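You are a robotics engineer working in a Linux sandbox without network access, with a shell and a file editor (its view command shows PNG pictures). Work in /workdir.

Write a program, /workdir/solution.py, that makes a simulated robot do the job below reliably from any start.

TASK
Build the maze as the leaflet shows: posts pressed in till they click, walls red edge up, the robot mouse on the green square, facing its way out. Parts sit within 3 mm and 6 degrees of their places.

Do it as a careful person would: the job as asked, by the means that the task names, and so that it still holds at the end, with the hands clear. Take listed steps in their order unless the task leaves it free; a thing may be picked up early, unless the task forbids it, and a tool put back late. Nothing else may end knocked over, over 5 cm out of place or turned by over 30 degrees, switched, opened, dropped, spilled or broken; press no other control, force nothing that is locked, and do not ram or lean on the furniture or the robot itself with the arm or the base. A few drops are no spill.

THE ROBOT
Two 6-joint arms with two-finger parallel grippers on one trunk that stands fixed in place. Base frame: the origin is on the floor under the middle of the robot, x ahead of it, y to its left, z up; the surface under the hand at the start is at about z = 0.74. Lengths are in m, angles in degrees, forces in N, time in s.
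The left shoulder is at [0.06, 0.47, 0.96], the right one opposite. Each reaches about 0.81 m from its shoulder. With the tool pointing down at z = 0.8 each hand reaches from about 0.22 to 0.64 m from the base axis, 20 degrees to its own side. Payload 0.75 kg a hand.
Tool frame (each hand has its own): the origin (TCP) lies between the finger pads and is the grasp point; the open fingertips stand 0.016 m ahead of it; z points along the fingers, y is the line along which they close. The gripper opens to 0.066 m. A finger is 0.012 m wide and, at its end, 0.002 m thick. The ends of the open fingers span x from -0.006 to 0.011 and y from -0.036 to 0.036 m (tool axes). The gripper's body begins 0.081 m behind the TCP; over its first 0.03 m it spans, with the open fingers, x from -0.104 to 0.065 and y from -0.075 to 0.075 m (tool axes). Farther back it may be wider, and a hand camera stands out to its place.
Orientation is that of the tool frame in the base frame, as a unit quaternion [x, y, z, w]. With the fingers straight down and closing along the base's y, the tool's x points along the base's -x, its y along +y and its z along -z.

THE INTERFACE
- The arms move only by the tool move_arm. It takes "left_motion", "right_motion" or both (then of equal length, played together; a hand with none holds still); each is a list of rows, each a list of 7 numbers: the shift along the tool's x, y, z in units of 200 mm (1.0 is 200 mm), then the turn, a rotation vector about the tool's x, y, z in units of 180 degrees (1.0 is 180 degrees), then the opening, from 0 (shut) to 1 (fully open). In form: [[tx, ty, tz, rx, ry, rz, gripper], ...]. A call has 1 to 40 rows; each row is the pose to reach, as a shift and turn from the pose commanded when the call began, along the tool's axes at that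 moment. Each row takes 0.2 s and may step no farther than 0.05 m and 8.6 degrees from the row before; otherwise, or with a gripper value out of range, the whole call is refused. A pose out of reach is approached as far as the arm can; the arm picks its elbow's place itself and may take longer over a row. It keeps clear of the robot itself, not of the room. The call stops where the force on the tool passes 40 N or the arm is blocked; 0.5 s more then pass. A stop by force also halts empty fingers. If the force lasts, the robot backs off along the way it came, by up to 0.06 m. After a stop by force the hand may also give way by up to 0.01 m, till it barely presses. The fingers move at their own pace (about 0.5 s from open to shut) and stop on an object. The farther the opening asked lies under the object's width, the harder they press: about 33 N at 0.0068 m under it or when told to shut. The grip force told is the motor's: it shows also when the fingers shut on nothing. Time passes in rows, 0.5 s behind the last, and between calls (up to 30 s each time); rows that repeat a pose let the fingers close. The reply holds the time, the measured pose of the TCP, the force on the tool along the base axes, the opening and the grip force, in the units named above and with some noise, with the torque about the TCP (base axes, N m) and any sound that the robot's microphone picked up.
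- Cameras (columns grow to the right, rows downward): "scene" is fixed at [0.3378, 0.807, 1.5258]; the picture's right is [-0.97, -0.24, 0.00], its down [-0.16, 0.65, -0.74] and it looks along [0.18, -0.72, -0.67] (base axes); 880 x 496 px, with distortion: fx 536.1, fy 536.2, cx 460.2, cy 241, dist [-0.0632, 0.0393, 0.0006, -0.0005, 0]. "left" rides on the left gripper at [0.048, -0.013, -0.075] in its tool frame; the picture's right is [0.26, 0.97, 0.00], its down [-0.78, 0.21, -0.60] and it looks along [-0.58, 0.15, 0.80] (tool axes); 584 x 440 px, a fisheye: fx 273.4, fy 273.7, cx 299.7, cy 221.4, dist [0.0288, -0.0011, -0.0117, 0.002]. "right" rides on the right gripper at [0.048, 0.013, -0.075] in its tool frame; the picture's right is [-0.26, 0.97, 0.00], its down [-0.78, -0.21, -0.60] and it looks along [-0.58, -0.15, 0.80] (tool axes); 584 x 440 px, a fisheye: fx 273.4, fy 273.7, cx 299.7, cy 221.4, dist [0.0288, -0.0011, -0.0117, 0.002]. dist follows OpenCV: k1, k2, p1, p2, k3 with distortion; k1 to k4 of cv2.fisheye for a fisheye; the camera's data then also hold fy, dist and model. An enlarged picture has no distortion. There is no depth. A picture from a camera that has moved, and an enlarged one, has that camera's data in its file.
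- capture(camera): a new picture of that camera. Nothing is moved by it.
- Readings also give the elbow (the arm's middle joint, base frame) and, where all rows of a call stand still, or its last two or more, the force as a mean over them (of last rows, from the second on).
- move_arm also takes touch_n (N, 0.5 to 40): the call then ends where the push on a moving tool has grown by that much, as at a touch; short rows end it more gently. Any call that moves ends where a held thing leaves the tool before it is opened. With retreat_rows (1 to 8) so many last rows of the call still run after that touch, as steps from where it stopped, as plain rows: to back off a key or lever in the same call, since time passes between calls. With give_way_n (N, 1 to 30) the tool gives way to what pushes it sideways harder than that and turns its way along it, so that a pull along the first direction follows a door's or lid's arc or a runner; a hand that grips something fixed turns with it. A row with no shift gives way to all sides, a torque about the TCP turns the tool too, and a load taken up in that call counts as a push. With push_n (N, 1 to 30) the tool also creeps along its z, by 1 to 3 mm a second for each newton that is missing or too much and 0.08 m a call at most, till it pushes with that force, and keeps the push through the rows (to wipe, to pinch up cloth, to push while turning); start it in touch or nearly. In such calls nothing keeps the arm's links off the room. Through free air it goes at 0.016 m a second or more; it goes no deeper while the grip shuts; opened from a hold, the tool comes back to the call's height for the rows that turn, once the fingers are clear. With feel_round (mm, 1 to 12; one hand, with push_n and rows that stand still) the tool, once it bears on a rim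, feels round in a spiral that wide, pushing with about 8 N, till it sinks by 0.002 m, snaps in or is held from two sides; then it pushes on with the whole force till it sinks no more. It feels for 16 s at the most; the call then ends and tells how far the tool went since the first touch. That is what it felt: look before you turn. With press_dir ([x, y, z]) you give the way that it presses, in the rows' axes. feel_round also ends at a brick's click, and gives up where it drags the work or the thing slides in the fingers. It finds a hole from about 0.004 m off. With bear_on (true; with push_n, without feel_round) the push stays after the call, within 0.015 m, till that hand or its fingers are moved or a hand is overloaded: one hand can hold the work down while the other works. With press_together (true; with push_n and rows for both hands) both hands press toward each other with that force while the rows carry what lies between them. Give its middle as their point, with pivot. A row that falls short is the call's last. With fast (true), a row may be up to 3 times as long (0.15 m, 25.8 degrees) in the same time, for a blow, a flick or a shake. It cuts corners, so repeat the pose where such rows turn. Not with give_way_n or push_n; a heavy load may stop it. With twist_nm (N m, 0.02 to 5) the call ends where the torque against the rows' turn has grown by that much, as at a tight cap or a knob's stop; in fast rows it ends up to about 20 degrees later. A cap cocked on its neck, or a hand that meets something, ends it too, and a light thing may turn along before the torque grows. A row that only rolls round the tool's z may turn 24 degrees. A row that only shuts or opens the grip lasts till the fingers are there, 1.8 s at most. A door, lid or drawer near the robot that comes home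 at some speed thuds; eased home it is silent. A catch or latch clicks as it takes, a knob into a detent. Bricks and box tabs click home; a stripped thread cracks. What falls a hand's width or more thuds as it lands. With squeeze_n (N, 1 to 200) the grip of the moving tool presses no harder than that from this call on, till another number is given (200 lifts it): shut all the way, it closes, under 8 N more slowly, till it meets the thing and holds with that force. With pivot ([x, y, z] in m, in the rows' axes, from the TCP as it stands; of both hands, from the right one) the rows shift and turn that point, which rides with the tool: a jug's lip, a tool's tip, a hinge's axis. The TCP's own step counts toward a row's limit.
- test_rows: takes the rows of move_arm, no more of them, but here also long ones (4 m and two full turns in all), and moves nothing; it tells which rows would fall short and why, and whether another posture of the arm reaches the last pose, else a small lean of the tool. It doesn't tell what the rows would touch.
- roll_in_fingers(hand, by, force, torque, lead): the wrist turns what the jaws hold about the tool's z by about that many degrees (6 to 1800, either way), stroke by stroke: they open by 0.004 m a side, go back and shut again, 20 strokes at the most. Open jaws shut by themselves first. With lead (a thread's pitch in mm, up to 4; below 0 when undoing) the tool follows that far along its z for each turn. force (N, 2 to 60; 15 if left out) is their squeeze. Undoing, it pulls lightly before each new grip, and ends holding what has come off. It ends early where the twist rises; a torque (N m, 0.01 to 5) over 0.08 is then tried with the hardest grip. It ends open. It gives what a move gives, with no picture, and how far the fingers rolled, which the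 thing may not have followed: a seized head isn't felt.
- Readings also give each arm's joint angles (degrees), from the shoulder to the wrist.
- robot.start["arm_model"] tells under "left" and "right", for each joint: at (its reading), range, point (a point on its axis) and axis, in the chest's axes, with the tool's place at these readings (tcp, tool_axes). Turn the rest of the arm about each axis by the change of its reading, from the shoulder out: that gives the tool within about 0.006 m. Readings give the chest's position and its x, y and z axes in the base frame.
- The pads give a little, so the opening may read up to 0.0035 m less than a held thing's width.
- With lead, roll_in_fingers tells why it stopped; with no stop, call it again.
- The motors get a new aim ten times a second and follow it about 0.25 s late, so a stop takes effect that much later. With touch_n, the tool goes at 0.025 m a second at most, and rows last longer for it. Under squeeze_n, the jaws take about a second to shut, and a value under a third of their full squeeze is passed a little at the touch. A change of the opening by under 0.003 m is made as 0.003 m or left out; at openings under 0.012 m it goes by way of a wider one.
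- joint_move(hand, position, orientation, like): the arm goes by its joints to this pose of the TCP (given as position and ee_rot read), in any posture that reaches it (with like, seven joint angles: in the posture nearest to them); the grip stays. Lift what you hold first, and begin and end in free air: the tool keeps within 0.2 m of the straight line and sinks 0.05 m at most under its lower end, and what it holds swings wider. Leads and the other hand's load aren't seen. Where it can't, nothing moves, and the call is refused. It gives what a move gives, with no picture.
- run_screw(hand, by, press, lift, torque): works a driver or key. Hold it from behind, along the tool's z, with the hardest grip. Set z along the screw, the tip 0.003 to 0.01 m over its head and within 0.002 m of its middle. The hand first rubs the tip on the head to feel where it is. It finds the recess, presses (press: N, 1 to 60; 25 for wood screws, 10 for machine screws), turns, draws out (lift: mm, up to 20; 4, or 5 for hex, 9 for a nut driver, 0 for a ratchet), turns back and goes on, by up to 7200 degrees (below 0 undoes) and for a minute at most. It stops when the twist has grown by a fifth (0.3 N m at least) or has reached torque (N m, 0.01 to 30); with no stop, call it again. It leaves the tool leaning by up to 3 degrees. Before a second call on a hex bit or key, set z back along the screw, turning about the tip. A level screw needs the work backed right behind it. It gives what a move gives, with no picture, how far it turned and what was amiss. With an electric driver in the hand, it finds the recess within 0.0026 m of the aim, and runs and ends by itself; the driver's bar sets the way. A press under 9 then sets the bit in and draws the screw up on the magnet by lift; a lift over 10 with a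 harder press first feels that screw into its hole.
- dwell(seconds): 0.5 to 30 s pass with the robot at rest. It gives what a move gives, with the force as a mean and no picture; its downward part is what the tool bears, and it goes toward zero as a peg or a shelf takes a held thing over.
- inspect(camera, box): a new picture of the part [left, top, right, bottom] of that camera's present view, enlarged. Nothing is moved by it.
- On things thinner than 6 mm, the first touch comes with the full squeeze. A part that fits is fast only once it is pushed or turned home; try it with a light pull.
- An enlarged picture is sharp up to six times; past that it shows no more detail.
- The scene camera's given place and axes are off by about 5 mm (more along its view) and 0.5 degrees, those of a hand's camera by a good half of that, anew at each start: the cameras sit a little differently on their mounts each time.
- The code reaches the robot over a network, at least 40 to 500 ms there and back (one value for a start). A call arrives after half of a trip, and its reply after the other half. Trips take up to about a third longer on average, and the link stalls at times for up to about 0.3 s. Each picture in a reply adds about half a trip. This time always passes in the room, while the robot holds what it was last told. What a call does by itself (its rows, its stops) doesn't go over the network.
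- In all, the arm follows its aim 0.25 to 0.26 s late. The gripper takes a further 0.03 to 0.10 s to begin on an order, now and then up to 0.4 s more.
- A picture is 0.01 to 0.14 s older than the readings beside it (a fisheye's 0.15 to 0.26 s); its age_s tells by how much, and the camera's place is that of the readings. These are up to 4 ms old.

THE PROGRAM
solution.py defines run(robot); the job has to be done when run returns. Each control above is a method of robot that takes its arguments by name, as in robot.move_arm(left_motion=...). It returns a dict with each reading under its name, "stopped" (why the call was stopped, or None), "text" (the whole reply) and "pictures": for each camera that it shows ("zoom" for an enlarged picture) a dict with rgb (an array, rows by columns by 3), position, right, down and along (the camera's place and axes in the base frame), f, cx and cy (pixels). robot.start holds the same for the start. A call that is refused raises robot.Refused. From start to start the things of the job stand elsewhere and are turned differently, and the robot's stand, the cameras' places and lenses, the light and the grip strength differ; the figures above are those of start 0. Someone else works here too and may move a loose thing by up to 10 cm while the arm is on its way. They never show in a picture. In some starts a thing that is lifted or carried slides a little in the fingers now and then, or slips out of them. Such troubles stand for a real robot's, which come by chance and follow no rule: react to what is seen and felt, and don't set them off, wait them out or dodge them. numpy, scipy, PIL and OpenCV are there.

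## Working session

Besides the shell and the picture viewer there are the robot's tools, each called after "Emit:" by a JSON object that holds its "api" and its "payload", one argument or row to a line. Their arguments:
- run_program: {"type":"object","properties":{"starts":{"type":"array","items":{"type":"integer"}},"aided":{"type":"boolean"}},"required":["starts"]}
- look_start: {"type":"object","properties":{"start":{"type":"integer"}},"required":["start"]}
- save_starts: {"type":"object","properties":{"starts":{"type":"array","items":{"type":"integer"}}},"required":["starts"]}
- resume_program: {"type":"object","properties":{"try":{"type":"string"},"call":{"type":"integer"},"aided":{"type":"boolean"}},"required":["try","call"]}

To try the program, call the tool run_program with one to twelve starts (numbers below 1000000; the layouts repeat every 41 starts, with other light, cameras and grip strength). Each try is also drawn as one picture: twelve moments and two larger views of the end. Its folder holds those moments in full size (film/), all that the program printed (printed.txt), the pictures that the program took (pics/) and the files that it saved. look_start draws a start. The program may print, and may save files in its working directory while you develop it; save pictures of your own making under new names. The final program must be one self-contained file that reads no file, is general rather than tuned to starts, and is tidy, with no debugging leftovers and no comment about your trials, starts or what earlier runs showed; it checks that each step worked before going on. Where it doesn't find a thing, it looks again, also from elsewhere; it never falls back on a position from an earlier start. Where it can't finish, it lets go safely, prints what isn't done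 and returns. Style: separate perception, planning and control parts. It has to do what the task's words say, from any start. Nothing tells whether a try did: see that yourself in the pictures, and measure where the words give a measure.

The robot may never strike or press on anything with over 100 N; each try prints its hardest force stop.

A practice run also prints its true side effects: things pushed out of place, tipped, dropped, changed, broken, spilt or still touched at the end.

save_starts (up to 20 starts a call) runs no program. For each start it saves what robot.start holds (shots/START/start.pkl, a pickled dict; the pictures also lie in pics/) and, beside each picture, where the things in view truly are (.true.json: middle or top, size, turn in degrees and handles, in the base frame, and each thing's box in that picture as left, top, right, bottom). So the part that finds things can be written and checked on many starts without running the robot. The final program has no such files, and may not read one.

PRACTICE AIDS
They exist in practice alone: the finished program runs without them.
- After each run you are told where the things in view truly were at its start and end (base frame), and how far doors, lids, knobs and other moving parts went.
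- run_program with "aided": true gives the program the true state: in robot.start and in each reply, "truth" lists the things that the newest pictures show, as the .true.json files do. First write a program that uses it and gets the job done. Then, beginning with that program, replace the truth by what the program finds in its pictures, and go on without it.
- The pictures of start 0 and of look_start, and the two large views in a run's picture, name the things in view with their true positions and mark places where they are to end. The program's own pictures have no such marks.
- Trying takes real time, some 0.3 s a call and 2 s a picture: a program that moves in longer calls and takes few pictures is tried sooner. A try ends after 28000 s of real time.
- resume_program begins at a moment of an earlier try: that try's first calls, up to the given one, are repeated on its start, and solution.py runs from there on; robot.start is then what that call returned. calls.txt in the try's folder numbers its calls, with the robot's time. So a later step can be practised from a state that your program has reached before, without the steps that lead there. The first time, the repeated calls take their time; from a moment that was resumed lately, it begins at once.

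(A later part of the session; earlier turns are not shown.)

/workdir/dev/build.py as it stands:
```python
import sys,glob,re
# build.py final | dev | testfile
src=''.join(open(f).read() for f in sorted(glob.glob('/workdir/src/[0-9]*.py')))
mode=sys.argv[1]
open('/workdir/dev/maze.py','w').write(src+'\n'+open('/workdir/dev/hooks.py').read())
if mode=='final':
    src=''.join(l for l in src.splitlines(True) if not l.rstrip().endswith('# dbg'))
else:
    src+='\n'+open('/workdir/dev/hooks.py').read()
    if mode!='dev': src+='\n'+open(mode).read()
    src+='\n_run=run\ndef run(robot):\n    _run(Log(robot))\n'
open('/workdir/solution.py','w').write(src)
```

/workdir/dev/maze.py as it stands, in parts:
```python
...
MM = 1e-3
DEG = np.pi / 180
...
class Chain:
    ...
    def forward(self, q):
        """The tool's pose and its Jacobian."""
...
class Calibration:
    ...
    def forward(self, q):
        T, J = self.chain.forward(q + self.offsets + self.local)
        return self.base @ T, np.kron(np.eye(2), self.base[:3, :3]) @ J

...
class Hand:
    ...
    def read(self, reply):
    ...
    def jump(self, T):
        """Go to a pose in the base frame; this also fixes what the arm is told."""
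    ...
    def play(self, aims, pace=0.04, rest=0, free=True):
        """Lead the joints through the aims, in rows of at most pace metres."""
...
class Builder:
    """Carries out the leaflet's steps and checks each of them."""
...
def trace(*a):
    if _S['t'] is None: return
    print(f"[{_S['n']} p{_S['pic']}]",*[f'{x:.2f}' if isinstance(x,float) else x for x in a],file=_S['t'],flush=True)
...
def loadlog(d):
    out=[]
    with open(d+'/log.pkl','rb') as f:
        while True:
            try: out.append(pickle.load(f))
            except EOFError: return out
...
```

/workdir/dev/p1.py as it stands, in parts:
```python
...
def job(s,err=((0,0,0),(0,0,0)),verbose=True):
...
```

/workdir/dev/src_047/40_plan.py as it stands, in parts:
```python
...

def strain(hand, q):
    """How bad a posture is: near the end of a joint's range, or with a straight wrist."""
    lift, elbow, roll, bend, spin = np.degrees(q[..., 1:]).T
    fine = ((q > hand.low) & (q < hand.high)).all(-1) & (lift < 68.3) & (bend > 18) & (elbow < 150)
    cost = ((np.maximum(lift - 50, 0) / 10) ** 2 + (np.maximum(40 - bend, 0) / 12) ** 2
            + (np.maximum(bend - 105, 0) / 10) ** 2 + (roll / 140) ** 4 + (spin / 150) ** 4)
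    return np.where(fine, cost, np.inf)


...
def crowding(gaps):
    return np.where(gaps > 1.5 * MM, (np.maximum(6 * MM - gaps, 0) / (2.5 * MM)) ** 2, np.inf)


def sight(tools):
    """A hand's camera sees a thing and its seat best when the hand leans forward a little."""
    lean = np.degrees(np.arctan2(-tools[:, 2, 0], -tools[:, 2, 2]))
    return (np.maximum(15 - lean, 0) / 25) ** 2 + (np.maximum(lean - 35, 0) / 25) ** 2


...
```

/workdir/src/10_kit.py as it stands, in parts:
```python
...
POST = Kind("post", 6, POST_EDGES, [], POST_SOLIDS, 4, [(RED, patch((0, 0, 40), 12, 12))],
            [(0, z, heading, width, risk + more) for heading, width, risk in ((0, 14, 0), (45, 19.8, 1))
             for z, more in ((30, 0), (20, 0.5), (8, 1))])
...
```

```bash
cd /workdir; sed -n '/== HANDOVER/,$p' runs/051_start11/trace.txt | awk '/PUT beacon/{f=1} f' | cut -c1-190 | head -84
```

```text
[671 p118] == PUT beacon goal [ 90.  -45.    1.5] r lean 39 hd 32 roll 0 J2 64 J4 3 J5 33 cost 2.49
[673 p119] examine 131 156 slip [ 0.43 -0.58  0.42  0.85  0.49 -0.34] board 97 100 [0.68 0.71 0.74] at [ 85.55 -51.33  25.88] TRUE d [ 0.6  0.  -1.1] dyaw -1.7 tilt 4/1.0
[673 p119]  twist [0.93 0.36 0.25]
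[673 p119]    from [-4.35 -2.72 15.38]
[674 p119]    down 6.19 [-2.14 -1.25  7.4 ]
[675 p119]    down 1.60 [-1.4   0.05  2.04]
[676 p119]    down 0.00 [ 0.26 -0.26  0.33]
[677 p119]    feel [-2.  0.] [-0.41 -0.1  -0.48] [-19.73   0.1    3.1 ]
[678 p119]    feel [0.09 0.  ] [ 0.9  -0.46 -3.17] [-21.11   0.23   2.2 ]
[679 p119]    sink [ 92.92 -43.6    1.18] [-17.9 -12.4   3.1]
[680 p119]    sink [ 94.24 -42.53   1.07] [-18.1 -13.3   3.5]
[681 p119] release
[682 p119]    draw [ 1.95 -2.24 17.49] [-12.2  -9.4   1.2]
[684 p120] check beacon 125 179 [ 89.54 -45.32   2.99] moved [-0.46 -0.32  2.99  0.47 -1.51  2.54] TRUE d [ 0.9  0.5 -3.2] dyaw -4.5 tilt 0/1.6
[684 p120] == TAKE beacon [ 89.54 -45.32   2.99] r lean 42 hd 18 roll 0 J2 64 J4 -17 J5 36 [ 0.  0. 34.] skew 0.00 cost 3.42
[686 p121] locate beacon 122 154 [ 89.41 -46.08   1.4 ] moved [-0.13 -0.76 -1.6   0.17 -0.29 -7.91] TRUE d [ 1.2  1.2 -1.6] dyaw 3.4 tilt 0/1.9
[687 p121]    from [-6.73 -2.32 35.17]
[688 p121]    down 16.09 [-1.72 -0.36 16.48]
[689 p121]    down 6.54 [-0.93  0.73  7.03]
[690 p121]    down 1.77 [-1.28  0.79  0.71]
[691 p121]    down 0.00 [-1.17  0.83 -0.69]
[692 p121] clasp 18.30 20.00 [-1.81 -1.15  2.08] [1.62 0.59 0.79]
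[693 p121]    draw [-1.87  0.46  1.72] [-14.  -13.    2.1]
[694 p121]    draw [-2.95  0.65  7.29] [-8.7 -6.5 -0.5]
[696 p122] examine 127 152 slip [-2.43 -0.3   3.59 -0.67 -0.98  0.91] board 178 181 [-0.65  0.28  0.59] at [ 91.03 -46.29  46.04] TRUE d [-1.3 -0.2 -0.2] dyaw 2.7 tilt 2/2.7
[696 p122] CHECKPOINT taken 696
[696 p122] == PUT beacon goal [ 90.  -45.    1.5] r lean 39 hd 14 roll -1 J2 68 J4 -16 J5 43 cost 3.21
[698 p123] examine 133 151 slip [ 0.1   0.   -0.17  0.02  0.02  0.11] board 115 124 [0.61 0.43 1.12] at [ 85.01 -45.28  31.76] TRUE d [-0.8 -0.5  0. ] dyaw 3.1 tilt 1/1.0
[698 p123]  twist [-0.68  0.76  0.09]
[698 p123]    from [-1.05  2.69 21.26]
[699 p123]    down 9.13 [-3.19  0.88  4.85]
[700 p123]    down 3.07 [-1.62 -0.13  2.38]
[701 p123]    down 0.03 [ 0.2  -0.21 -0.1 ]
[702 p123]    down 0.00 [ 0.36 -0.34 -0.  ]
[703 p123]    feel [-2.  0.] [-1.94 -1.11 -0.76] [-20.53  -0.69   3.3 ]
[704 p123]    feel [-1.94 -1.11] [-0.39 -0.84 -0.15] [-0.44 -0.79  2.5 ]
[705 p123]    feel [0.11 0.  ] [-0.17 -0.38 -1.39] [-20.65  -0.85   3.5 ]
[706 p123]    feel [-0.17 -0.38] [ 0.68 -0.44 -2.11] [-20.24  -1.14   2.7 ]
[707 p123]    feel [ 0.68 -0.44] [ 0.76 -0.47 -2.22] [-14.81   1.12   3.6 ]
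[708 p123]    feel [1.68 0.  ] [ 1.55 -0.37 -1.18] [-25.16  -3.03   2.7 ]
[709 p123]    feel [2.68 0.  ] [4.64 0.19 6.72] [-30.64  -1.94   5.5 ]
[711 p124] examine 119 150 slip [-2.64  0.52  2.7  -1.69 -1.33  0.98] board 80 85 [0.41 0.31 0.95] at [ 87.85 -48.25  25.8 ] TRUE d [-1.6 -0.   1. ] dyaw 2.9 tilt 4/2.5
[711 p124]  twist [-2.32  0.89 -0.09]
[713 p125] examine 122 149 slip [-0.01  0.04 -0.09 -0.   -0.14  0.18] board 74 84 [0.13 0.32 0.48] at [ 84.67 -51.26  26.6 ] TRUE d [-1.6  0.4  1.2] dyaw 3.4 tilt 3/0.5
[713 p125]  twist [-0.41  0.28  0.44]
[713 p125]    from [-4.9  -2.95 16.1 ]
[714 p125]    down 6.55 [-2.66 -0.28  5.94]
[715 p125]    down 1.77 [-0.44 -0.59  2.79]
[716 p125]    down 0.00 [ 0.76 -0.53  3.07]
[717 p125]    fix [1.84 0.5  5.47]
[718 p125]    fix [ 5.58  2.04 12.43]
[719 p125] TEXT move_arm stopped in row 1 (right hand): the force on the tool passed its limit at 40 N (the readings are from after the stop); the commanded pose is now the measured one ['st
[720 p125] TEXT joint_move None ['stops so far: 1, the hardest at 40 N']
[720 p125] TROUBLE the right arm was held up: stopped in row 1 (right hand): the force on the tool passed its limit at 40 N (the readings are from after the stop); the commanded pose is now 
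[721 p125] TEXT dwell None ['stops so far: 1, the hardest at 40 N']
[722 p125] TEXT move_arm None ['stops so far: 1, the hardest at 40 N']
[722 p125]    draw [-0.91 -0.35 -3.09] [17.  13.3 -3. ]
[723 p125] TEXT move_arm None ['stops so far: 1, the hardest at 40 N']
[723 p125]    draw [-2.94 -0.5   4.46] [-3.7 -3.8 -3.6]
[724 p125] TEXT move_arm None ['stops so far: 1, the hardest at 40 N']
[724 p125] CHECKPOINT recovered 724
[724 p125] == PUT beacon goal [ 90.  -45.    1.5] r lean 38 hd 41 roll -3 J2 63 J4 14 J5 36 cost 3.30
[725 p125] TEXT move_arm None ['stops so far: 1, the hardest at 40 N']
[726 p126] examine 112 136 slip [-0.34 -0.02 -1.4   1.47 -4.57 -0.11] board 102 111 [0.55 0.36 1.01] at [ 84.3  -48.99  32.95] TRUE d [ 0.2 -0.1 -1.1] dyaw 3.6 tilt 3/5.6
[726 p126]  twist [-2.85  4.85  0.62]
[727 p126] TEXT move_arm None ['stops so far: 1, the hardest at 40 N']
[728 p127] examine 104 138 slip [-0.03 -0.03  0.89 -0.01  0.61  0.34] board 96 112 [-0.49  0.36  0.29] at [ 80.28 -48.07  23.15] TRUE d [-0.4 -0.   0.6] dyaw 4.0 tilt 2/0.6
[728 p127]  twist [ 0.29 -0.49 -0.03]
[728 p127]    from [-6.79  3.16 12.66]
[729 p127] TEXT move_arm None ['stops so far: 1, the hardest at 40 N']
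[729 p127]    down 4.83 [-4.34  1.83  5.77]
[730 p127] TEXT move_arm None ['stops so far: 1, the hardest at 40 N']
[730 p127]    down 0.91 [-1.3   1.49  4.44]
[731 p127] TEXT move_arm stopped in row 1 (right hand): the force on the tool passed its limit at 40 N (the readings are from after the stop); the commanded pose is now the measured one ['st
[732 p127] TEXT joint_move None ['stops so far: 2, the hardest at 40 N']
[732 p127] TROUBLE the right arm was held up: stopped in row 1 (right hand): the force on the tool passed its limit at 40 N (the readings are from after the stop); the commanded pose is now 
[733 p127] TEXT dwell None ['stops so far: 2, the hardest at 40 N']
[734 p127] TEXT move_arm stopped in row 2 (right hand): the force on the tool passed its limit at 40 N (the readings are from after the stop); the commanded pose is now the measured one ['st
[735 p127] TEXT joint_move None ['stops so far: 3, the hardest at 40 N']
[736 p127] TEXT move_arm None ['stops so far: 3, the hardest at 40 N']
[736 p127]    from [-10.01  -2.89  40.91]
[737 p127] TEXT move_arm None ['stops so far: 3, the hardest at 40 N']
[737 p127]    down 18.96 [-3.71 -0.03 18.85]
[738 p127] TEXT move_arm None ['stops so far: 3, the hardest at 40 N']
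```

```bash
cd /workdir; cat > dev/h3.py <<'E'
exec(open('/workdir/dev/ov.py').read())
import sys
d=sys.argv[1];a,b=int(sys.argv[2]),int(sys.argv[3]);n=0
for name,kw,r in loadlog(d):
    if name=='start': continue
    if name=='keep':
        if kw=='move' and a<=n<=b: print(n,'q',r[2]/DEG,'aim',r[3][-1]/DEG,'off',r[7]/DEG,'F',r[5],r[6])
        continue
    n+=1
E
python3 dev/h3.py runs/051_start11 700 719;python3 dev/h3.py runs/051_start11 729 731
```

```text
700 q [ 38.36  64.38  37.64 -16.31  42.33  39.86] aim [ 38.06  63.26  37.57 -16.4   41.54  39.79] off [-0.   -0.17  0.75 -0.04 -0.16 -0.22] F [-17.  -12.7   2.6] True
701 q [ 38.36  65.38  36.12 -16.2   42.83  39.78] aim [ 38.1   63.91  36.74 -16.37  41.72  39.77] off [-0.   -0.3   0.97 -0.04 -0.57 -0.01] F [-16.8 -13.2   2.6] True
702 q [ 38.35  65.42  36.04 -16.18  42.85  39.77] aim [ 38.1   64.08  36.4  -16.33  41.87  39.7 ] off [-0.   -0.55  1.47 -0.19 -0.92 -0.01] F [-16.8 -12.7   2.9] True
703 q [ 38.36  65.74  35.82 -16.56  42.69  40.  ] aim [ 38.66  64.66  35.89 -16.82  41.97  40.51] off [-0.   -0.55  1.47 -0.19 -0.92 -0.01] F [-16.3 -12.5   3.3] False
704 q [ 38.37  65.96  35.39 -16.6   42.62  40.  ] aim [ 38.55  64.8   35.82 -16.76  41.87  40.39] off [-0.   -0.55  1.47 -0.19 -0.92 -0.01] F [ 0.1 -0.9  2.5] False
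705 q [ 38.33  66.28  34.9  -16.17  42.79  39.58] aim [ 38.11  65.22  34.84 -16.2   42.29  39.53] off [-0.   -0.55  1.47 -0.19 -0.92 -0.01] F [-16.3 -12.7   3.5] False
706 q [ 38.31  66.73  34.13 -16.02  43.09  39.51] aim [ 38.07  65.48  34.55 -16.16  42.3   39.47] off [-0.   -0.55  1.47 -0.19 -0.92 -0.01] F [-15.8 -12.7   2.7] False
707 q [ 38.3   66.77  34.06 -15.98  43.11  39.48] aim [ 38.05  65.84  33.95 -16.07  42.53  39.34] off [-0.   -0.55  1.47 -0.19 -0.92 -0.01] F [-12.7  -7.7   3.6] False
708 q [ 38.41  67.24  32.95 -16.16  43.87  39.6 ] aim [ 38.67  66.35  32.92 -16.43  43.2   39.98] off [-0.   -0.55  1.47 -0.19 -0.92 -0.01] F [-18.7 -17.1   2.7] False
709 q [ 38.4   67.07  31.99 -15.86  44.34  39.39] aim [ 38.22  66.69  32.08 -15.91  43.56  39.17] off [-0.   -0.55  1.47 -0.19 -0.92 -0.01] F [-23.8 -19.4   5.5] False
710 q [ 38.38  62.22  39.45 -16.29  42.76  40.01] aim [ 38.38  61.38  38.66 -16.34  42.53  39.82] off [-0.   -0.55  1.47 -0.19 -0.92 -0.01] F [-9.74 -8.07  0.86] True
712 q [ 38.83  63.13  36.92 -16.75  46.38  39.38] aim [ 38.97  62.75  35.29 -16.74  46.72  38.98] off [ 0.   -0.1   0.39  0.08 -0.28 -0.22] F [-16.22 -13.21   1.61] True
714 q [ 39.11  65.42  34.16 -16.89  47.15  39.64] aim [ 39.31  64.51  33.48 -16.98  46.86  39.4 ] off [ 0.    0.35 -0.46  0.13  0.29 -0.41] F [-15.4 -13.6   1.1] True
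715 q [ 39.1   66.65  32.35 -16.85  47.62  39.39] aim [ 39.17  65.65  32.04 -16.8   47.11  39.1 ] off [ 0.    0.04  0.11  0.18 -0.09 -0.42] F [-10.4  -8.5   1.8] True
716 q [ 39.13  67.04  31.59 -16.9   47.88  39.54] aim [ 39.41  66.19  31.39 -16.95  47.29  39.37] off [ 0.   -0.14  0.57  0.18 -0.38 -0.22] F [-14.3 -12.5   3.7] True
717 q [ 39.2   66.91  31.49 -16.88  47.84  39.49] aim [ 39.44  66.57  30.96 -16.95  47.35  39.38] off [ 0.   -0.12  0.81  0.18 -0.54 -0.31] F [-20.7 -17.1   4. ] True
718 q [ 39.22  66.83  30.6  -16.55  47.91  38.9 ] aim [ 38.9   67.09  30.5  -16.56  47.13  38.7 ] off [ 0.    0.19  0.71  0.18 -0.54 -0.31] F [-25.  -19.9   7.6] True
719 q [ 39.12  66.91  30.62 -16.52  47.46  38.69] aim [ 38.82  68.36  29.27 -16.51  47.07  38.62] off [ 0.    0.68  0.93  0.01 -0.71 -0.12] F [11.5  9.6 -1.3] True
729 q [ 32.14  65.4   32.42  14.19  47.62 -12.76] aim [ 31.78  66.06  28.44  14.04  49.16 -12.35] off [-0.    0.96 -2.08 -0.09  1.21  0.37] F [-18.4 -11.3   2.4] True
730 q [ 32.11  66.67  30.22  14.14  48.32 -12.73] aim [ 31.72  67.43  26.56  13.97  49.68 -12.25] off [-0.    1.23 -2.51 -0.3   1.38  0.52] F [-21.1 -12.5   2.2] True
731 q [ 32.09  66.68  29.49  14.17  48.24 -12.63] aim [ 31.74  68.08  25.83  13.95  49.74 -12.21] off [-0.    1.39 -2.49 -0.3   1.34  0.52] F [18.1 11.6 -3.5] True
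```

```bash
cd /workdir; cat > dev/h4.py <<'E'
exec(open('/workdir/dev/ov.py').read())
import sys,re
for d in sorted(glob.glob('runs/047_*')+glob.glob('runs/051_*')):
    lg=loadlog(d);st=lg[0][2]
    cal=[l.split('calib')[1].split(']')[0]+']' for l in open(d+'/trace.txt') if 'calib' in l]
    for n,h in enumerate(('left','right')):
        M=[r for name,kw,r in lg if name=='keep' and kw=='move' and r[0]==h]
        if not M: continue
        r=max(M,key=lambda r:r[2][1]);r2=max(M,key=lambda r:r[3][-1][1])
        print(d[5:],h[0],st['arm_model'][h]['range'][1],'maxq',r[2][:3]/DEG,'aim',round(r[3][-1][1]/DEG,1),'F',r[5],'| maxaim',round(r2[3][-1][1]/DEG,1),round(r2[2][1]/DEG,1),cal[n] if n<len(cal) else '')
E
python3 dev/h4.py
```

```text
047_start1 l [-104.0, 70.0] maxq [51.54 71.   24.88] aim 69.9 F [-8.8 12.   0.9] | maxaim 69.9 70.7  [-0.1  -0.08  0.31  0.23 -1.75 -2.52]
047_start1 r [-104.0, 70.0] maxq [46.58 66.1  38.19] aim 65.0 F [-8.5 -8.7  0.5] | maxaim 65.7 66.0  [ 0.11  0.12 -0.26 -4.24 -1.89  2.01]
047_start2 l [-104.0, 70.0] maxq [11.38 66.53 34.13] aim 65.6 F [-9.81  2.58  3.2 ] | maxaim 65.6 66.5  [-0.07  0.06  0.12  0.47  0.12 -2.34]
047_start2 r [-104.0, 70.0] maxq [46.84 66.35 36.2 ] aim 65.7 F [-12.9 -13.2   3.2] | maxaim 66.1 65.0  [ 0.14  0.06 -0.01 -2.43 -0.42  4.81]
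047_start3 l [-104.0, 70.0] maxq [48.62 68.11 36.53] aim 66.7 F [-13.01  15.16   3.69] | maxaim 66.7 67.9  [ 0.04  0.03  0.15 -2.09  0.16  0.06]
047_start3 r [-104.0, 70.0] maxq [ 9.44 67.08 38.11] aim 65.4 F [-12.1  -2.6  -0.4] | maxaim 66.1 66.8  [ 0.04 -0.   -0.03  4.08 -2.08  2.  ]
047_start4 l [-104.0, 70.0] maxq [52.94 66.2  38.24] aim 65.8 F [-5.28  6.33  0.6 ] | maxaim 65.8 66.1  [-0.05 -0.01  0.13  1.78  0.08 -1.55]
047_start4 r [-104.0, 70.0] maxq [36.52 68.59 31.79] aim 67.9 F [-17.05 -12.73   2.95] | maxaim 67.9 68.5  [-0.04  0.13 -0.08 -2.38  0.14 -1.53]
047_start5 l [-104.0, 70.0] maxq [39.2  69.38 30.02] aim 68.5 F [-9.81  8.05  2.76] | maxaim 68.5 69.4  [-0.03  0.02  0.02  3.4   0.19  0.1 ]
047_start5 r [-104.0, 70.0] maxq [14.32 54.82 30.34] aim 54.2 F [-18.05  -4.84  -2.52] | maxaim 54.2 54.7  [-0.02  0.06  0.05  1.5   0.81  0.06]
047_start6 l [-104.0, 70.0] maxq [57.56 67.73 38.22] aim 67.2 F [-10.34  15.82   3.66] | maxaim 67.2 67.7  [-0.05  0.01  0.34  1.67  2.16 -1.13]
047_start6 r [-104.0, 70.0] maxq [47.05 67.66 37.14] aim 67.2 F [-11.61 -11.89   3.41] | maxaim 67.2 67.4  [ 0.11  0.33  0.27 -7.69 -0.44  1.38]
051_start10 l [-104.0, 70.0] maxq [52.87 67.6  33.83] aim 66.5 F [-4.1  5.3 -2.4] | maxaim 67.1 67.4  [ 0.   -0.04  0.12  2.39 -1.15  0.68]
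051_start10 r [-104.0, 70.0] maxq [36.89 69.24 28.99] aim 68.3 F [-14.4 -10.2   2.2] | maxaim 68.3 69.2  [-0.07  0.13 -0.51 -0.06  0.88 -3.06]
051_start11 l [-104.0, 70.0] maxq [41.11 68.63 31.2 ] aim 66.8 F [-8.9  8.5  0.5] | maxaim 67.2 68.1  [ 0.05  0.07 -0.56  4.19 -0.43  1.88]
051_start11 r [-104.0, 70.0] maxq [46.79 67.66 34.61] aim 66.9 F [-14.3  -14.87   3.21] | maxaim 68.4 66.9  [-0.06  0.26  0.37 -7.22  1.54 -2.91]
051_start12 l [-104.0, 70.0] maxq [20.25 67.39 44.47] aim 66.7 F [-14.55   5.73   4.46] | maxaim 66.7 67.1  [-0.05  0.04 -0.27  0.34 -0.97 -1.23]
051_start12 r [-104.0, 70.0] maxq [40.09 67.33 36.11] aim 66.8 F [-1.94 -2.47  2.16] | maxaim 66.8 67.3  [ 0.07  0.53 -0.34 -4.69  0.62  2.89]
051_start2 l [-104.0, 70.0] maxq [52.34 65.87 38.46] aim 65.2 F [-7.93 10.    2.61] | maxaim 65.2 65.8  [-0.05 -0.02  0.2   0.44  0.11 -2.39]
051_start2 r [-104.0, 70.0] maxq [37.86 61.5  44.59] aim 60.7 F [-6.3  -5.09  2.47] | maxaim 60.7 61.5  [ 0.11 -0.03  0.06 -2.4  -0.42  4.77]
051_start5 l [-104.0, 70.0] maxq [53.19 65.55 40.15] aim 63.0 F [-1.8  2.4 -3.8] | maxaim 64.2 65.2  [-0.21  0.05 -0.05  4.16 -2.27 -8.41]
051_start5 r [-104.0, 70.0] maxq [51.3  67.9  40.82] aim 67.5 F [-7.46 -8.83  3.86] | maxaim 67.5 67.8  [ 0.13 -0.25  0.3   1.62  0.94  6.16]
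051_start7 l [-104.0, 70.0] maxq [52.66 60.02 20.71] aim 56.2 F [-9.95 12.71 -1.23] | maxaim 58.7 48.3  [ 0.2  -0.3   0.34  0.45  1.14  8.53]
051_start7 r [-104.0, 70.0] maxq [35.67 59.24 51.67] aim 57.9 F [-11.7  -8.1   1.2] | maxaim 58.4 59.2  [ 0.01  0.17  0.04 -0.71 -0.46  0.05]
051_start8 l [-104.0, 70.0] maxq [48.82 67.52 33.31] aim 66.5 F [-12.1  14.3   2.1] | maxaim 66.7 67.1  [-0.1  -0.06 -0.1   1.27  0.65 -3.6 ]
051_start8 r [-104.0, 70.0] maxq [37.16 66.23 36.4 ] aim 64.6 F [-7.1 -3.7 -3.8] | maxaim 65.8 65.8  [-0.05  0.36 -0.6   1.61 -1.34 -1.8 ]
051_start9 l [-104.0, 70.0] maxq [40.38 63.2  44.59] aim 62.7 F [-8.82  8.02  3.26] | maxaim 62.7 63.2  [ 0.04 -0.06  0.2   0.87  0.85  1.89]
051_start9 r [-104.0, 70.0] maxq [39.67 62.47 43.06] aim 61.5 F [-12.6 -10.    3. ] | maxaim 63.3 62.5  [-0.05 -0.04  0.43 -1.66  1.18 -2.06]
```

View /workdir/runs/051_start11/film.png

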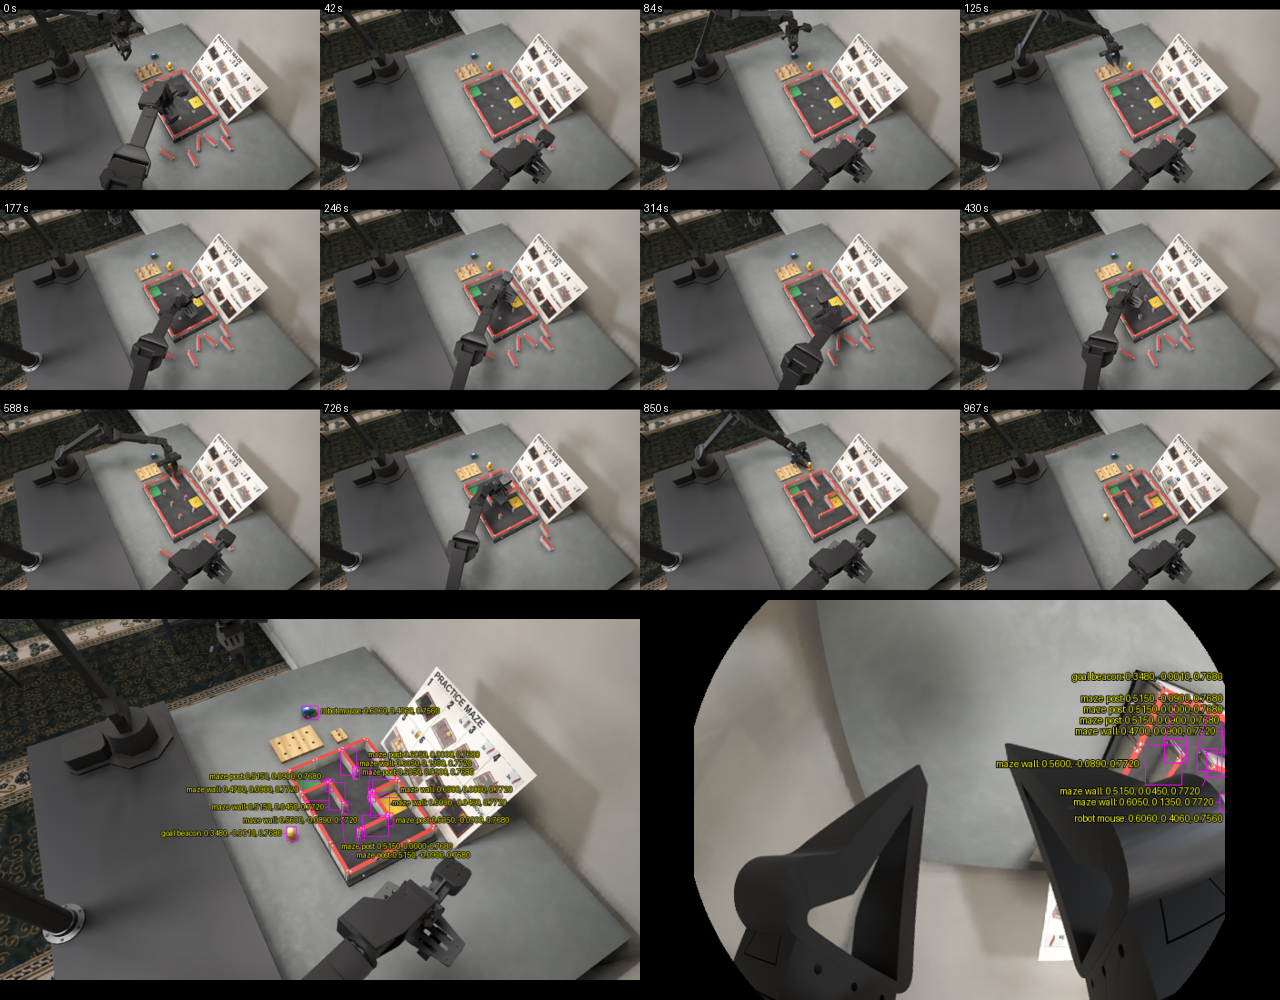

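```bash
cd /workdir; cat > dev/e16.py <<'E'
def run(robot):
    b=Builder(robot)
    for h in b.hands: h.jump(h.chain.forward(h.home)[0])
    h=b.hands[1]
    for j1,j3,j5 in((38,27,30),(38,32,30),(10,27,30)):
        q=np.array([j1,60,j3,0,j5,0])*DEG
        h.play([q],rest=2,free=False)
        try:
          for j2 in np.arange(62,70,1.0):
            q[1]=j2*DEG;h.play([q.copy()],rest=1,free=False)
            print(j1,j2,h.q/DEG,h.force,round(h.told[2,3],3))
        except Trouble as t: print(t)
    h.play([h.home],free=False)
E
python3 dev/build.py dev/e16.py
```

```text
(no output)
```

Emit:
{"api": "run_program", "payload": {
  "starts": [11],
  "aided": true
}}

```text
start 11: the program ran to its end; ended at 39 s after 28 calls; force stops 1, the hardest at 40 N; side effects: none; picture: runs/052_start11/film.png
truly, at the start (base frame, m): maze wall middle [0.353, -0.238, 0.76], turned -60.0 degrees; maze wall middle [0.452, -0.314, 0.76], turned -94.0 degrees; maze wall middle [0.521, -0.262, 0.76], turned -121.0 degrees; maze wall middle [0.581, -0.28, 0.76], turned -73.0 degrees; maze wall middle [0.647, -0.333, 0.76], turned -84.0 degrees; maze wall middle [0.684, -0.272, 0.76], turned -95.0 degrees; goal beacon middle [0.645, 0.265, 0.77], turned 90.0 degrees; robot mouse middle [0.606, 0.406, 0.756], turned -98.0 degrees; maze post middle [0.455, 0.325, 0.768], turned -90.0 degrees; maze post middle [0.505, 0.325, 0.768], turned -90.0 degrees; maze post middle [0.555, 0.325, 0.768], turned -90.0 degrees; maze post middle [0.455, 0.275, 0.768], turned -90.0 degrees; maze post middle [0.505, 0.275, 0.768], turned -90.0 degrees; maze post middle [0.555, 0.275, 0.768], turned -90.0 degrees
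truly, at the end (base frame, m): maze wall middle [0.353, -0.238, 0.76], turned -60.0 degrees; maze wall middle [0.452, -0.314, 0.76], turned -94.0 degrees; maze wall middle [0.521, -0.262, 0.76], turned -121.0 degrees; maze wall middle [0.581, -0.28, 0.76], turned -73.0 degrees; maze wall middle [0.647, -0.333, 0.76], turned -84.0 degrees; maze wall middle [0.684, -0.272, 0.76], turned -95.0 degrees; goal beacon middle [0.645, 0.265, 0.77], turned 90.0 degrees; robot mouse middle [0.606, 0.406, 0.756], turned -98.0 degrees; maze post middle [0.455, 0.325, 0.768], turned -90.0 degrees; maze post middle [0.505, 0.325, 0.768], turned -90.0 degrees; maze post middle [0.555, 0.325, 0.768], turned -90.0 degrees; maze post middle [0.455, 0.275, 0.768], turned -90.0 degrees; maze post middle [0.505, 0.275, 0.768], turned -90.0 degrees; maze post middle [0.555, 0.275, 0.768], turned -90.0 degrees
38 62.0 [38.3  64.23 24.87 -0.33 31.95  0.65] [-16.1 -11.2   0.9] 0.939
38 63.0 [38.32 64.87 25.55 -0.37 30.94  0.6 ] [0.9 1.  2.1] 0.928
38 64.0 [38.31 65.25 27.04 -0.52 30.71  0.7 ] [-15.6 -14.1   0.8] 0.911
38 65.0 [38.32 65.73 27.57 -0.24 29.95  0.51] [-5.4 -3.2  3.2] 0.902
the right arm was held up: stopped in row 2 (right hand): the force on the tool passed its limit at 40 N (the readings are from after the stop); the commanded pose is now the measured one
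38 62.0 [38.3  63.09 31.8  -0.31 30.79  0.17] [-10.7  -8.6   2.1] 0.901
38 63.0 [38.28 63.97 32.4  -0.63 30.5   0.38] [-16.3 -13.5   0.9] 0.885
38 64.0 [38.3  65.41 31.46  0.32 30.98 -0.16] [-15.2 -10.8   2.2] 0.872
38 65.0 [38.28 66.13 31.8  -0.3  30.25  0.11] [4.7 2.8 1. ] 0.862
38 66.0 [38.15 67.03 32.1   0.28 30.77 -0.36] [-18.7 -14.8   2.4] 0.847
38 67.0 [38.17 67.39 32.28 -0.2  29.97  0.04] [0.3 0.1 4. ] 0.843
38 68.0 [38.15 67.37 32.52  0.7  30.04 -0.44] [-13.2 -10.1   7.2] 0.841
38 69.0 [38.19 67.68 33.59 -0.19 29.41  0.12] [-8.7 -7.6  8.6] 0.83
10 62.0 [ 9.97 62.88 27.86 -0.3  30.44  0.33] [-11.4  -2.4   0.2] 0.937
10 63.0 [ 9.99 63.36 28.8  -0.38 29.74  0.32] [-21.5  -4.3  -0.4] 0.924
10 64.0 [ 9.98 64.5  28.49 -0.39 30.06  0.35] [-21.5  -3.7   1.2] 0.911
10 65.0 [10.02 65.06 29.38 -0.28 28.91  0.28] [-9.9 -1.8  1.4] 0.9
10 66.0 [10.03 65.86 30.22 -0.28 28.33  0.19] [6.9 1.8 1.6] 0.884
10 67.0 [10.03 67.16 29.61 -0.42 29.08  0.31] [-22.5  -5.2   1.6] 0.869
10 68.0 [10.05 67.05 28.84 -0.43 29.99  0.32] [-36.   -5.9   6.3] 0.874
10 69.0 [10.04 67.39 29.62 -0.52 29.15  0.36] [-38.3  -7.    8.1] 0.866
```

```bash
cd /workdir; cp -r src dev/src_051; python3 - <<'E'
import re
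def sub(f,a,b):
    s=open(f).read();assert s.count(a)==1,(f,a,s.count(a));open(f,'w').write(s.replace(a,b))
sub('src/40_plan.py',"""    cost = ((np.maximum(lift - 50, 0) / 10) ** 2 + (np.maximum(40 - bend, 0) / 12) ** 2
            + (np.maximum(bend - 105, 0) / 10) ** 2 + (roll / 140) ** 4 + (spin / 150) ** 4)
""","""    cost = (beyond(lift - 50, 10) + beyond(lift - 64.5, 1) + beyond(40 - bend, 12) + beyond(bend - 105, 10)
            + (roll / 140) ** 4 + (spin / 150) ** 4)
""")
sub('src/40_plan.py',"""def strain(hand, q):""","""def beyond(excess, scale):
    return (np.maximum(excess, 0) / scale) ** 2


def strain(hand, q):""")
sub('src/40_plan.py',"(np.maximum(6 * MM - gaps, 0) / (2.5 * MM)) ** 2","beyond(6 * MM - gaps, 2.5 * MM)")
sub('src/40_plan.py',"(np.maximum(15 - lean, 0) / 25) ** 2 + (np.maximum(lean - 35, 0) / 25) ** 2","beyond(15 - lean, 25) + beyond(lean - 35, 25)")
sub('src/10_kit.py',"((0, 14, 0), (45, 19.8, 1))","((0, 14, 0), (45, 19.8, 9))")
E
python3 dev/build.py dev; cat > dev/p6.py <<'E'
exec(open('/workdir/dev/p1.py').read().split("if __name__=='__main__':\n    for s in sys")[0])
for s in sys.argv[1:]: job(int(s),((2,-2,-1),(2,2,0)))
E
(python3 dev/p6.py 0 2 4 6 8 10 12 14 16 18 > dev/o0.txt &  python3 dev/p6.py 1 3 5 7 9 11 13 15 17 19 > dev/o1.txt; wait); cat dev/o0.txt dev/o1.txt | grep -c FAIL; cat dev/o0.txt dev/o1.txt | grep -o 'J2 [0-9]*' | sort | uniq -c | tail -8;  head -14 dev/o0.txt | cut -c1-300
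```

```text
0
     62 J2 60
     14 J2 61
     42 J2 62
     38 J2 63
     41 J2 64
     11 J2 65
      3 J2 66
     20 J2 67
0 post 0 0.3+0.5s  | take [ -5. 275.] pin [ 0. 30.] l lean 40 hd -90 roll 0 J2 46 J4 48 J5 59 skew 0 c0.3 | put relay l lean 40 hd -90 roll 0 J2 59 J4 42 J5 50 z 2 c1.0 | take [-45.   0.] pin [ 0. 30.] r lean 45 hd 90 roll 0 J2 59 J4 51 J5 48 skew 0 c1.0 | put r lean 45 hd 0 roll 0 J2 57 J4 -51 J5 3
0 post 1 0.2+0.4s  | take [-105.  275.] pin [ 0. 30.] l lean 45 hd 45 roll 0 J2 37 J4 -57 J5 58 skew 0 c9.8 | put l lean 45 hd -45 roll 0 J2 62 J4 9 J5 24 z 2 c3.5 | press r lean 45 hd 30 roll 0 J2 63 J4 -20 J5 29
0 post 2 0.2+0.3s  | take [ -5. 325.] pin [ 0. 30.] l lean 40 hd -90 roll 0 J2 46 J4 47 J5 62 skew 0 c0.4 | put relay l lean 40 hd -90 roll 0 J2 59 J4 42 J5 50 z 2 c1.0 | take [-45.   0.] pin [ 0. 30.] r lean 40 hd 90 roll 0 J2 60 J4 42 J5 50 skew 0 c1.0 | put r lean 40 hd 0 roll 0 J2 46 J4 -53 J5 3
0 post 3 0.2+0.2s  | take [-55. 275.] pin [ 0. 30.] l lean 40 hd -90 roll 0 J2 39 J4 52 J5 54 skew 0 c0.4 | put l lean 40 hd 0 roll 0 J2 58 J4 -40 J5 43 z 2 c0.7 | press l lean 35 hd -15 roll 0 J2 55 J4 -22 J5 38
0 post 4 0.1+0.1s  | take [-55. 325.] pin [ 0. 30.] l lean 40 hd -90 roll 0 J2 38 J4 50 J5 57 skew 0 c0.5 | put l lean 40 hd -90 roll 0 J2 59 J4 42 J5 50 z 2 c1.0 | press r lean 30 hd 45 roll 0 J2 53 J4 -1 J5 39
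0 post 5 0.0+0.1s  | take [-105.  325.] pin [ 0. 30.] l lean 20 hd -90 roll 0 J2 28 J4 29 J5 45 skew 0 c0.2 | put l lean 20 hd 0 roll 0 J2 50 J4 -18 J5 53 z 2 c0.0 | press l lean 15 hd -45 roll 0 J2 50 J4 2 J5 54
0 wall 6 2.5+2.2s  | take [ -23. -320.] pin [ 0. 31.] r lean 15 hd 69 roll 0 J2 38 J4 17 J5 46 skew 0 c0.0 | put relay r lean 15 hd 75 roll 0 J2 43 J4 7 J5 44 z -12 c0.0 | take [-210.    0.] pin [-16.  31.] l lean 35 hd -105 roll 0 J2 42 J4 49 J5 41 skew 0 c0.4 | put l lean 35 hd -90 roll 0 J2 62 J4
0 wall 7 2.4+1.6s  | take [  50. -316.] pin [-16.  31.] r lean 40 hd 81 roll 0 J2 52 J4 47 J5 60 skew 0 c0.6 | put r lean 40 hd 90 roll 0 J2 64 J4 38 J5 54 z 10 c2.3
0 wall 8 2.1+1.6s  | take [ -88. -284.] pin [ 0. 31.] r lean 15 hd 98 roll 0 J2 34 J4 20 J5 48 skew 0 c0.2 | put relay r lean 15 hd 90 roll 0 J2 45 J4 12 J5 48 z -12 c0.0 | take [-210.    0.] pin [ 0. 31.] l lean 15 hd -90 roll 0 J2 45 J4 12 J5 47 skew 0 c0.0 | put l lean 15 hd 0 roll 0 J2 46 J4 -14
0 wall 9 2.1+1.1s  | take [-165. -229.] pin [-31.  31.] r lean 55 hd 110 roll 0 J2 41 J4 59 J5 68 skew 0 c2.2 | put r lean 55 hd 8 roll 12 J2 67 J4 -57 J5 40 z 31 c14.0
0 wall 10 1.8+0.6s  | take [-216. -260.] pin [-16.  31.] r lean 40 hd 91 roll 0 J2 23 J4 72 J5 41 skew 0 c1.2 | put r lean 40 hd 82 roll -7 J2 65 J4 38 J5 59 z 31 c5.1
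0 wall 11 2.4+0.2s  | take [ 144. -334.] pin [-16.  31.] r lean 30 hd 58 roll -10 J2 64 J4 30 J5 59 skew 10 c3.1 | put r lean 30 hd 0 roll 0 J2 51 J4 -30 J5 46 z 0 c0.3
0 beacon 12 0.7+5.2s  | take [ 85. 265.] pin [ 0. 12.] l lean 55 hd -60 roll 0 J2 54 J4 81 J5 42 skew 0 c1.0 | HAND c16.6 l lean 47 hd -107 roll -11 J2 42 J4 58 J5 54 r lean 53 hd 92 roll 11 J2 34 J4 73 J5 41 pin [ 0. 34.] | put r lean 45 hd 30 roll 0 J2 64 J4 -11 J5 28 z 6 c5.2
0 mouse 13 1.7+0.2s  | take [ 42. 412.] pin [ 0. 27.] l lean 5 hd 40 roll 0 J2 49 J4 -4 J5 61 skew 0 c0.6 | put l lean 5 hd 0 roll 0 J2 45 J4 -4 J5 59 z 0 c0.2
```

```bash
cd /workdir; cat > dev/e16.py <<'E'
def run(robot):
    b=Builder(robot)
    for h in b.hands: h.jump(h.chain.forward(h.home)[0])
    for h in b.hands:
      for j1 in(10,45):
        q=np.array([j1,60,36,0,15,0])*DEG
        h.play([q],rest=2,free=False);out=[]
        try:
          for j2 in (64,66,68,69.8):
            q[1]=j2*DEG;h.play([q.copy()],rest=1,free=False)
            out.append(f'{h.q[1]/DEG:.1f}/{h.force[2]:.0f}')
        except Trouble as t: out.append('stop')
        print(h.name,j1,*out,end='; ')
      h.play([h.home],free=False)
E
python3 dev/build.py dev/e16.py
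```

```text
(no output)
```

Emit:
{"api": "run_program", "payload": {
  "starts": [11,3,5,13],
  "aided": true
}}

```text
start 11: the program ran to its end; ended at 44 s after 24 calls; force stops 0; side effects: none; picture: runs/053_start11/film.png
truly, at the start (base frame, m): maze wall middle [0.353, -0.238, 0.76], turned -60.0 degrees; maze wall middle [0.452, -0.314, 0.76], turned -94.0 degrees; maze wall middle [0.521, -0.262, 0.76], turned -121.0 degrees; maze wall middle [0.581, -0.28, 0.76], turned -73.0 degrees; maze wall middle [0.647, -0.333, 0.76], turned -84.0 degrees; maze wall middle [0.684, -0.272, 0.76], turned -95.0 degrees; goal beacon middle [0.645, 0.265, 0.77], turned 90.0 degrees; robot mouse middle [0.606, 0.406, 0.756], turned -98.0 degrees; maze post middle [0.455, 0.325, 0.768], turned -90.0 degrees; maze post middle [0.505, 0.325, 0.768], turned -90.0 degrees; maze post middle [0.555, 0.325, 0.768], turned -90.0 degrees; maze post middle [0.455, 0.275, 0.768], turned -90.0 degrees; maze post middle [0.505, 0.275, 0.768], turned -90.0 degrees; maze post middle [0.555, 0.275, 0.768], turned -90.0 degrees
truly, at the end (base frame, m): maze wall middle [0.353, -0.238, 0.76], turned -60.0 degrees; maze wall middle [0.452, -0.314, 0.76], turned -94.0 degrees; maze wall middle [0.521, -0.262, 0.76], turned -121.0 degrees; maze wall middle [0.581, -0.28, 0.76], turned -73.0 degrees; maze wall middle [0.647, -0.333, 0.76], turned -84.0 degrees; maze wall middle [0.684, -0.272, 0.76], turned -95.0 degrees; goal beacon middle [0.645, 0.265, 0.77], turned 90.0 degrees; robot mouse middle [0.606, 0.406, 0.756], turned -98.0 degrees; maze post middle [0.455, 0.325, 0.768], turned -90.0 degrees; maze post middle [0.505, 0.325, 0.768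], turned -90.0 degrees; maze post middle [0.555, 0.325, 0.768], turned -90.0 degrees; maze post middle [0.455, 0.275, 0.768], turned -90.0 degrees; maze post middle [0.505, 0.275, 0.768], turned -90.0 degrees; maze post middle [0.555, 0.275, 0.768], turned -90.0 degrees
left 10 64.4/4 66.0/3 67.9/2 70.4/3; left 45 65.2/3 67.2/3 69.1/2 70.3/2; right 10 64.2/2 66.2/3 67.7/3 68.8/10; right 45 65.2/2 67.3/4 68.1/7 68.2/12;

start 3: the program ran to its end; ended at 43 s after 24 calls; force stops 0; side effects: none; picture: runs/053_start3/film.png
truly, at the start (base frame, m): maze wall middle [0.409, -0.309, 0.76], turned -123.0 degrees; maze wall middle [0.377, -0.2, 0.76], turned -66.0 degrees; maze wall middle [0.493, -0.262, 0.76], turned -73.0 degrees; maze wall middle [0.554, -0.338, 0.76], turned -123.0 degrees; maze wall middle [0.76, -0.287, 0.76], turned -107.0 degrees; maze wall middle [0.647, -0.291, 0.76], turned -88.0 degrees; goal beacon middle [0.645, 0.265, 0.77], turned 90.0 degrees; robot mouse middle [0.716, 0.357, 0.756], turned -88.0 degrees; maze post middle [0.455, 0.325, 0.768], turned -90.0 degrees; maze post middle [0.505, 0.325, 0.768], turned -90.0 degrees; maze post middle [0.555, 0.325, 0.768], turned -90.0 degrees; maze post middle [0.455, 0.275, 0.768], turned -90.0 degrees; maze post middle [0.505, 0.275, 0.768], turned -90.0 degrees; maze post middle [0.555, 0.275, 0.768], turned -90.0 degrees
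truly, at the end (base frame, m): maze wall middle [0.409, -0.309, 0.76], turned -123.0 degrees; maze wall middle [0.377, -0.2, 0.76], turned -66.0 degrees; maze wall middle [0.493, -0.262, 0.76], turned -73.0 degrees; maze wall middle [0.554, -0.338, 0.76], turned -123.0 degrees; maze wall middle [0.758, -0.297, 0.76], turned -111.0 degrees; maze wall middle [0.647, -0.291, 0.76], turned -88.0 degrees; goal beacon middle [0.645, 0.265, 0.77], turned 90.0 degrees; robot mouse middle [0.716, 0.357, 0.756], turned -88.0 degrees; maze post middle [0.455, 0.325, 0.768], turned -90.0 degrees; maze post middle [0.505, 0.325, 0.768], turned -90.0 degrees; maze post middle [0.555, 0.325, 0.768], turned -90.0 degrees; maze post middle [0.455, 0.275, 0.768], turned -90.0 degrees; maze post middle [0.505, 0.275, 0.768], turned -90.0 degrees; maze post middle [0.555, 0.275, 0.768], turned -90.0 degrees
left 10 64.1/2 66.4/3 68.6/2 70.5/4; left 45 64.4/3 66.8/4 68.6/4 69.8/3; right 10 64.0/3 66.4/3 68.3/3 70.4/3; right 45 65.1/2 66.6/3 69.1/3 70.5/3;

start 5: the program ran to its end; ended at 44 s after 24 calls; force stops 0; side effects: none; picture: runs/053_start5/film.png
truly, at the start (base frame, m): maze wall middle [0.34, -0.266, 0.76], turned -101.0 degrees; maze wall middle [0.452, -0.272, 0.76], turned -78.0 degrees; maze wall middle [0.544, -0.289, 0.76], turned -78.0 degrees; maze wall middle [0.493, -0.338, 0.76], turned -84.0 degrees; maze wall middle [0.601, -0.277, 0.76], turned -122.0 degrees; maze wall middle [0.754, -0.232, 0.76], turned -116.0 degrees; goal beacon middle [0.645, 0.265, 0.77], turned 90.0 degrees; robot mouse middle [0.635, 0.354, 0.756], turned -54.0 degrees; maze post middle [0.455, 0.325, 0.768], turned -90.0 degrees; maze post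 middle [0.505, 0.325, 0.768], turned -90.0 degrees; maze post middle [0.555, 0.325, 0.768], turned -90.0 degrees; maze post middle [0.455, 0.275, 0.768], turned -90.0 degrees; maze post middle [0.505, 0.275, 0.768], turned -90.0 degrees; maze post middle [0.555, 0.275, 0.768], turned -90.0 degrees
truly, at the end (base frame, m): maze wall middle [0.34, -0.266, 0.76], turned -101.0 degrees; maze wall middle [0.452, -0.272, 0.76], turned -78.0 degrees; maze wall middle [0.544, -0.289, 0.76], turned -78.0 degrees; maze wall middle [0.493, -0.338, 0.76], turned -84.0 degrees; maze wall middle [0.601, -0.277, 0.76], turned -122.0 degrees; maze wall middle [0.759, -0.298, 0.76], turned -175.0 degrees; goal beacon middle [0.645, 0.265, 0.77], turned 90.0 degrees; robot mouse middle [0.635, 0.354, 0.756], turned -54.0 degrees; maze post middle [0.455, 0.325, 0.768], turned -90.0 degrees; maze post middle [0.505, 0.325, 0.768], turned -90.0 degrees; maze post middle [0.555, 0.325, 0.768], turned -90.0 degrees; maze post middle [0.455, 0.275, 0.768], turned -90.0 degrees; maze post middle [0.505, 0.275, 0.768], turned -90.0 degrees; maze post middle [0.555, 0.275, 0.768], turned -90.0 degrees
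left 10 64.7/2 67.2/2 69.0/3 70.3/3; left 45 64.9/3 66.7/2 68.4/2 70.2/4; right 10 65.1/2 66.5/2 68.7/3 70.3/4; right 45 65.5/3 67.1/3 69.0/3 70.4/2;

start 13: the program ran to its end; ended at 50 s after 24 calls; force stops 0; side effects: none; picture: runs/053_start13/film.png
truly, at the start (base frame, m): maze wall middle [0.378, -0.312, 0.76], turned -110.0 degrees; maze wall middle [0.443, -0.263, 0.76], turned -106.0 degrees; maze wall middle [0.544, -0.285, 0.76], turned -77.0 degrees; maze wall middle [0.595, -0.343, 0.76], turned -89.0 degrees; maze wall middle [0.642, -0.323, 0.76], turned -99.0 degrees; maze wall middle [0.749, -0.227, 0.76], turned -97.0 degrees; goal beacon middle [0.645, 0.265, 0.77], turned 90.0 degrees; robot mouse middle [0.689, 0.342, 0.756], turned -79.0 degrees; maze post middle [0.455, 0.325, 0.768], turned -90.0 degrees; maze post middle [0.505, 0.325, 0.768], turned -90.0 degrees; maze post middle [0.555, 0.325, 0.768], turned -90.0 degrees; maze post middle [0.455, 0.275, 0.768], turned -90.0 degrees; maze post middle [0.505, 0.275, 0.768], turned -90.0 degrees; maze post middle [0.555, 0.275, 0.768], turned -90.0 degrees
truly, at the end (base frame, m): maze wall middle [0.378, -0.312, 0.76], turned -110.0 degrees; maze wall middle [0.443, -0.263, 0.76], turned -106.0 degrees; maze wall middle [0.544, -0.285, 0.76], turned -77.0 degrees; maze wall middle [0.595, -0.343, 0.76], turned -89.0 degrees; maze wall middle [0.642, -0.323, 0.76], turned -99.0 degrees; maze wall middle [0.749, -0.227, 0.76], turned -97.0 degrees; goal beacon middle [0.645, 0.265, 0.77], turned 90.0 degrees; robot mouse middle [0.689, 0.342, 0.756], turned -79.0 degrees; maze post middle [0.455, 0.325, 0.768], turned -90.0 degrees; maze post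 middle [0.505, 0.325, 0.768], turned -90.0 degrees; maze post middle [0.555, 0.325, 0.768], turned -90.0 degrees; maze post middle [0.455, 0.275, 0.768], turned -90.0 degrees; maze post middle [0.505, 0.275, 0.768], turned -90.0 degrees; maze post middle [0.555, 0.275, 0.768], turned -90.0 degrees
left 10 64.7/2 66.3/3 68.6/3 69.8/4; left 45 65.1/3 66.7/2 68.7/4 70.2/2; right 10 64.7/2 66.5/3 68.3/4 70.3/5; right 45 64.8/3 66.2/3 68.7/4 70.2/4;
```

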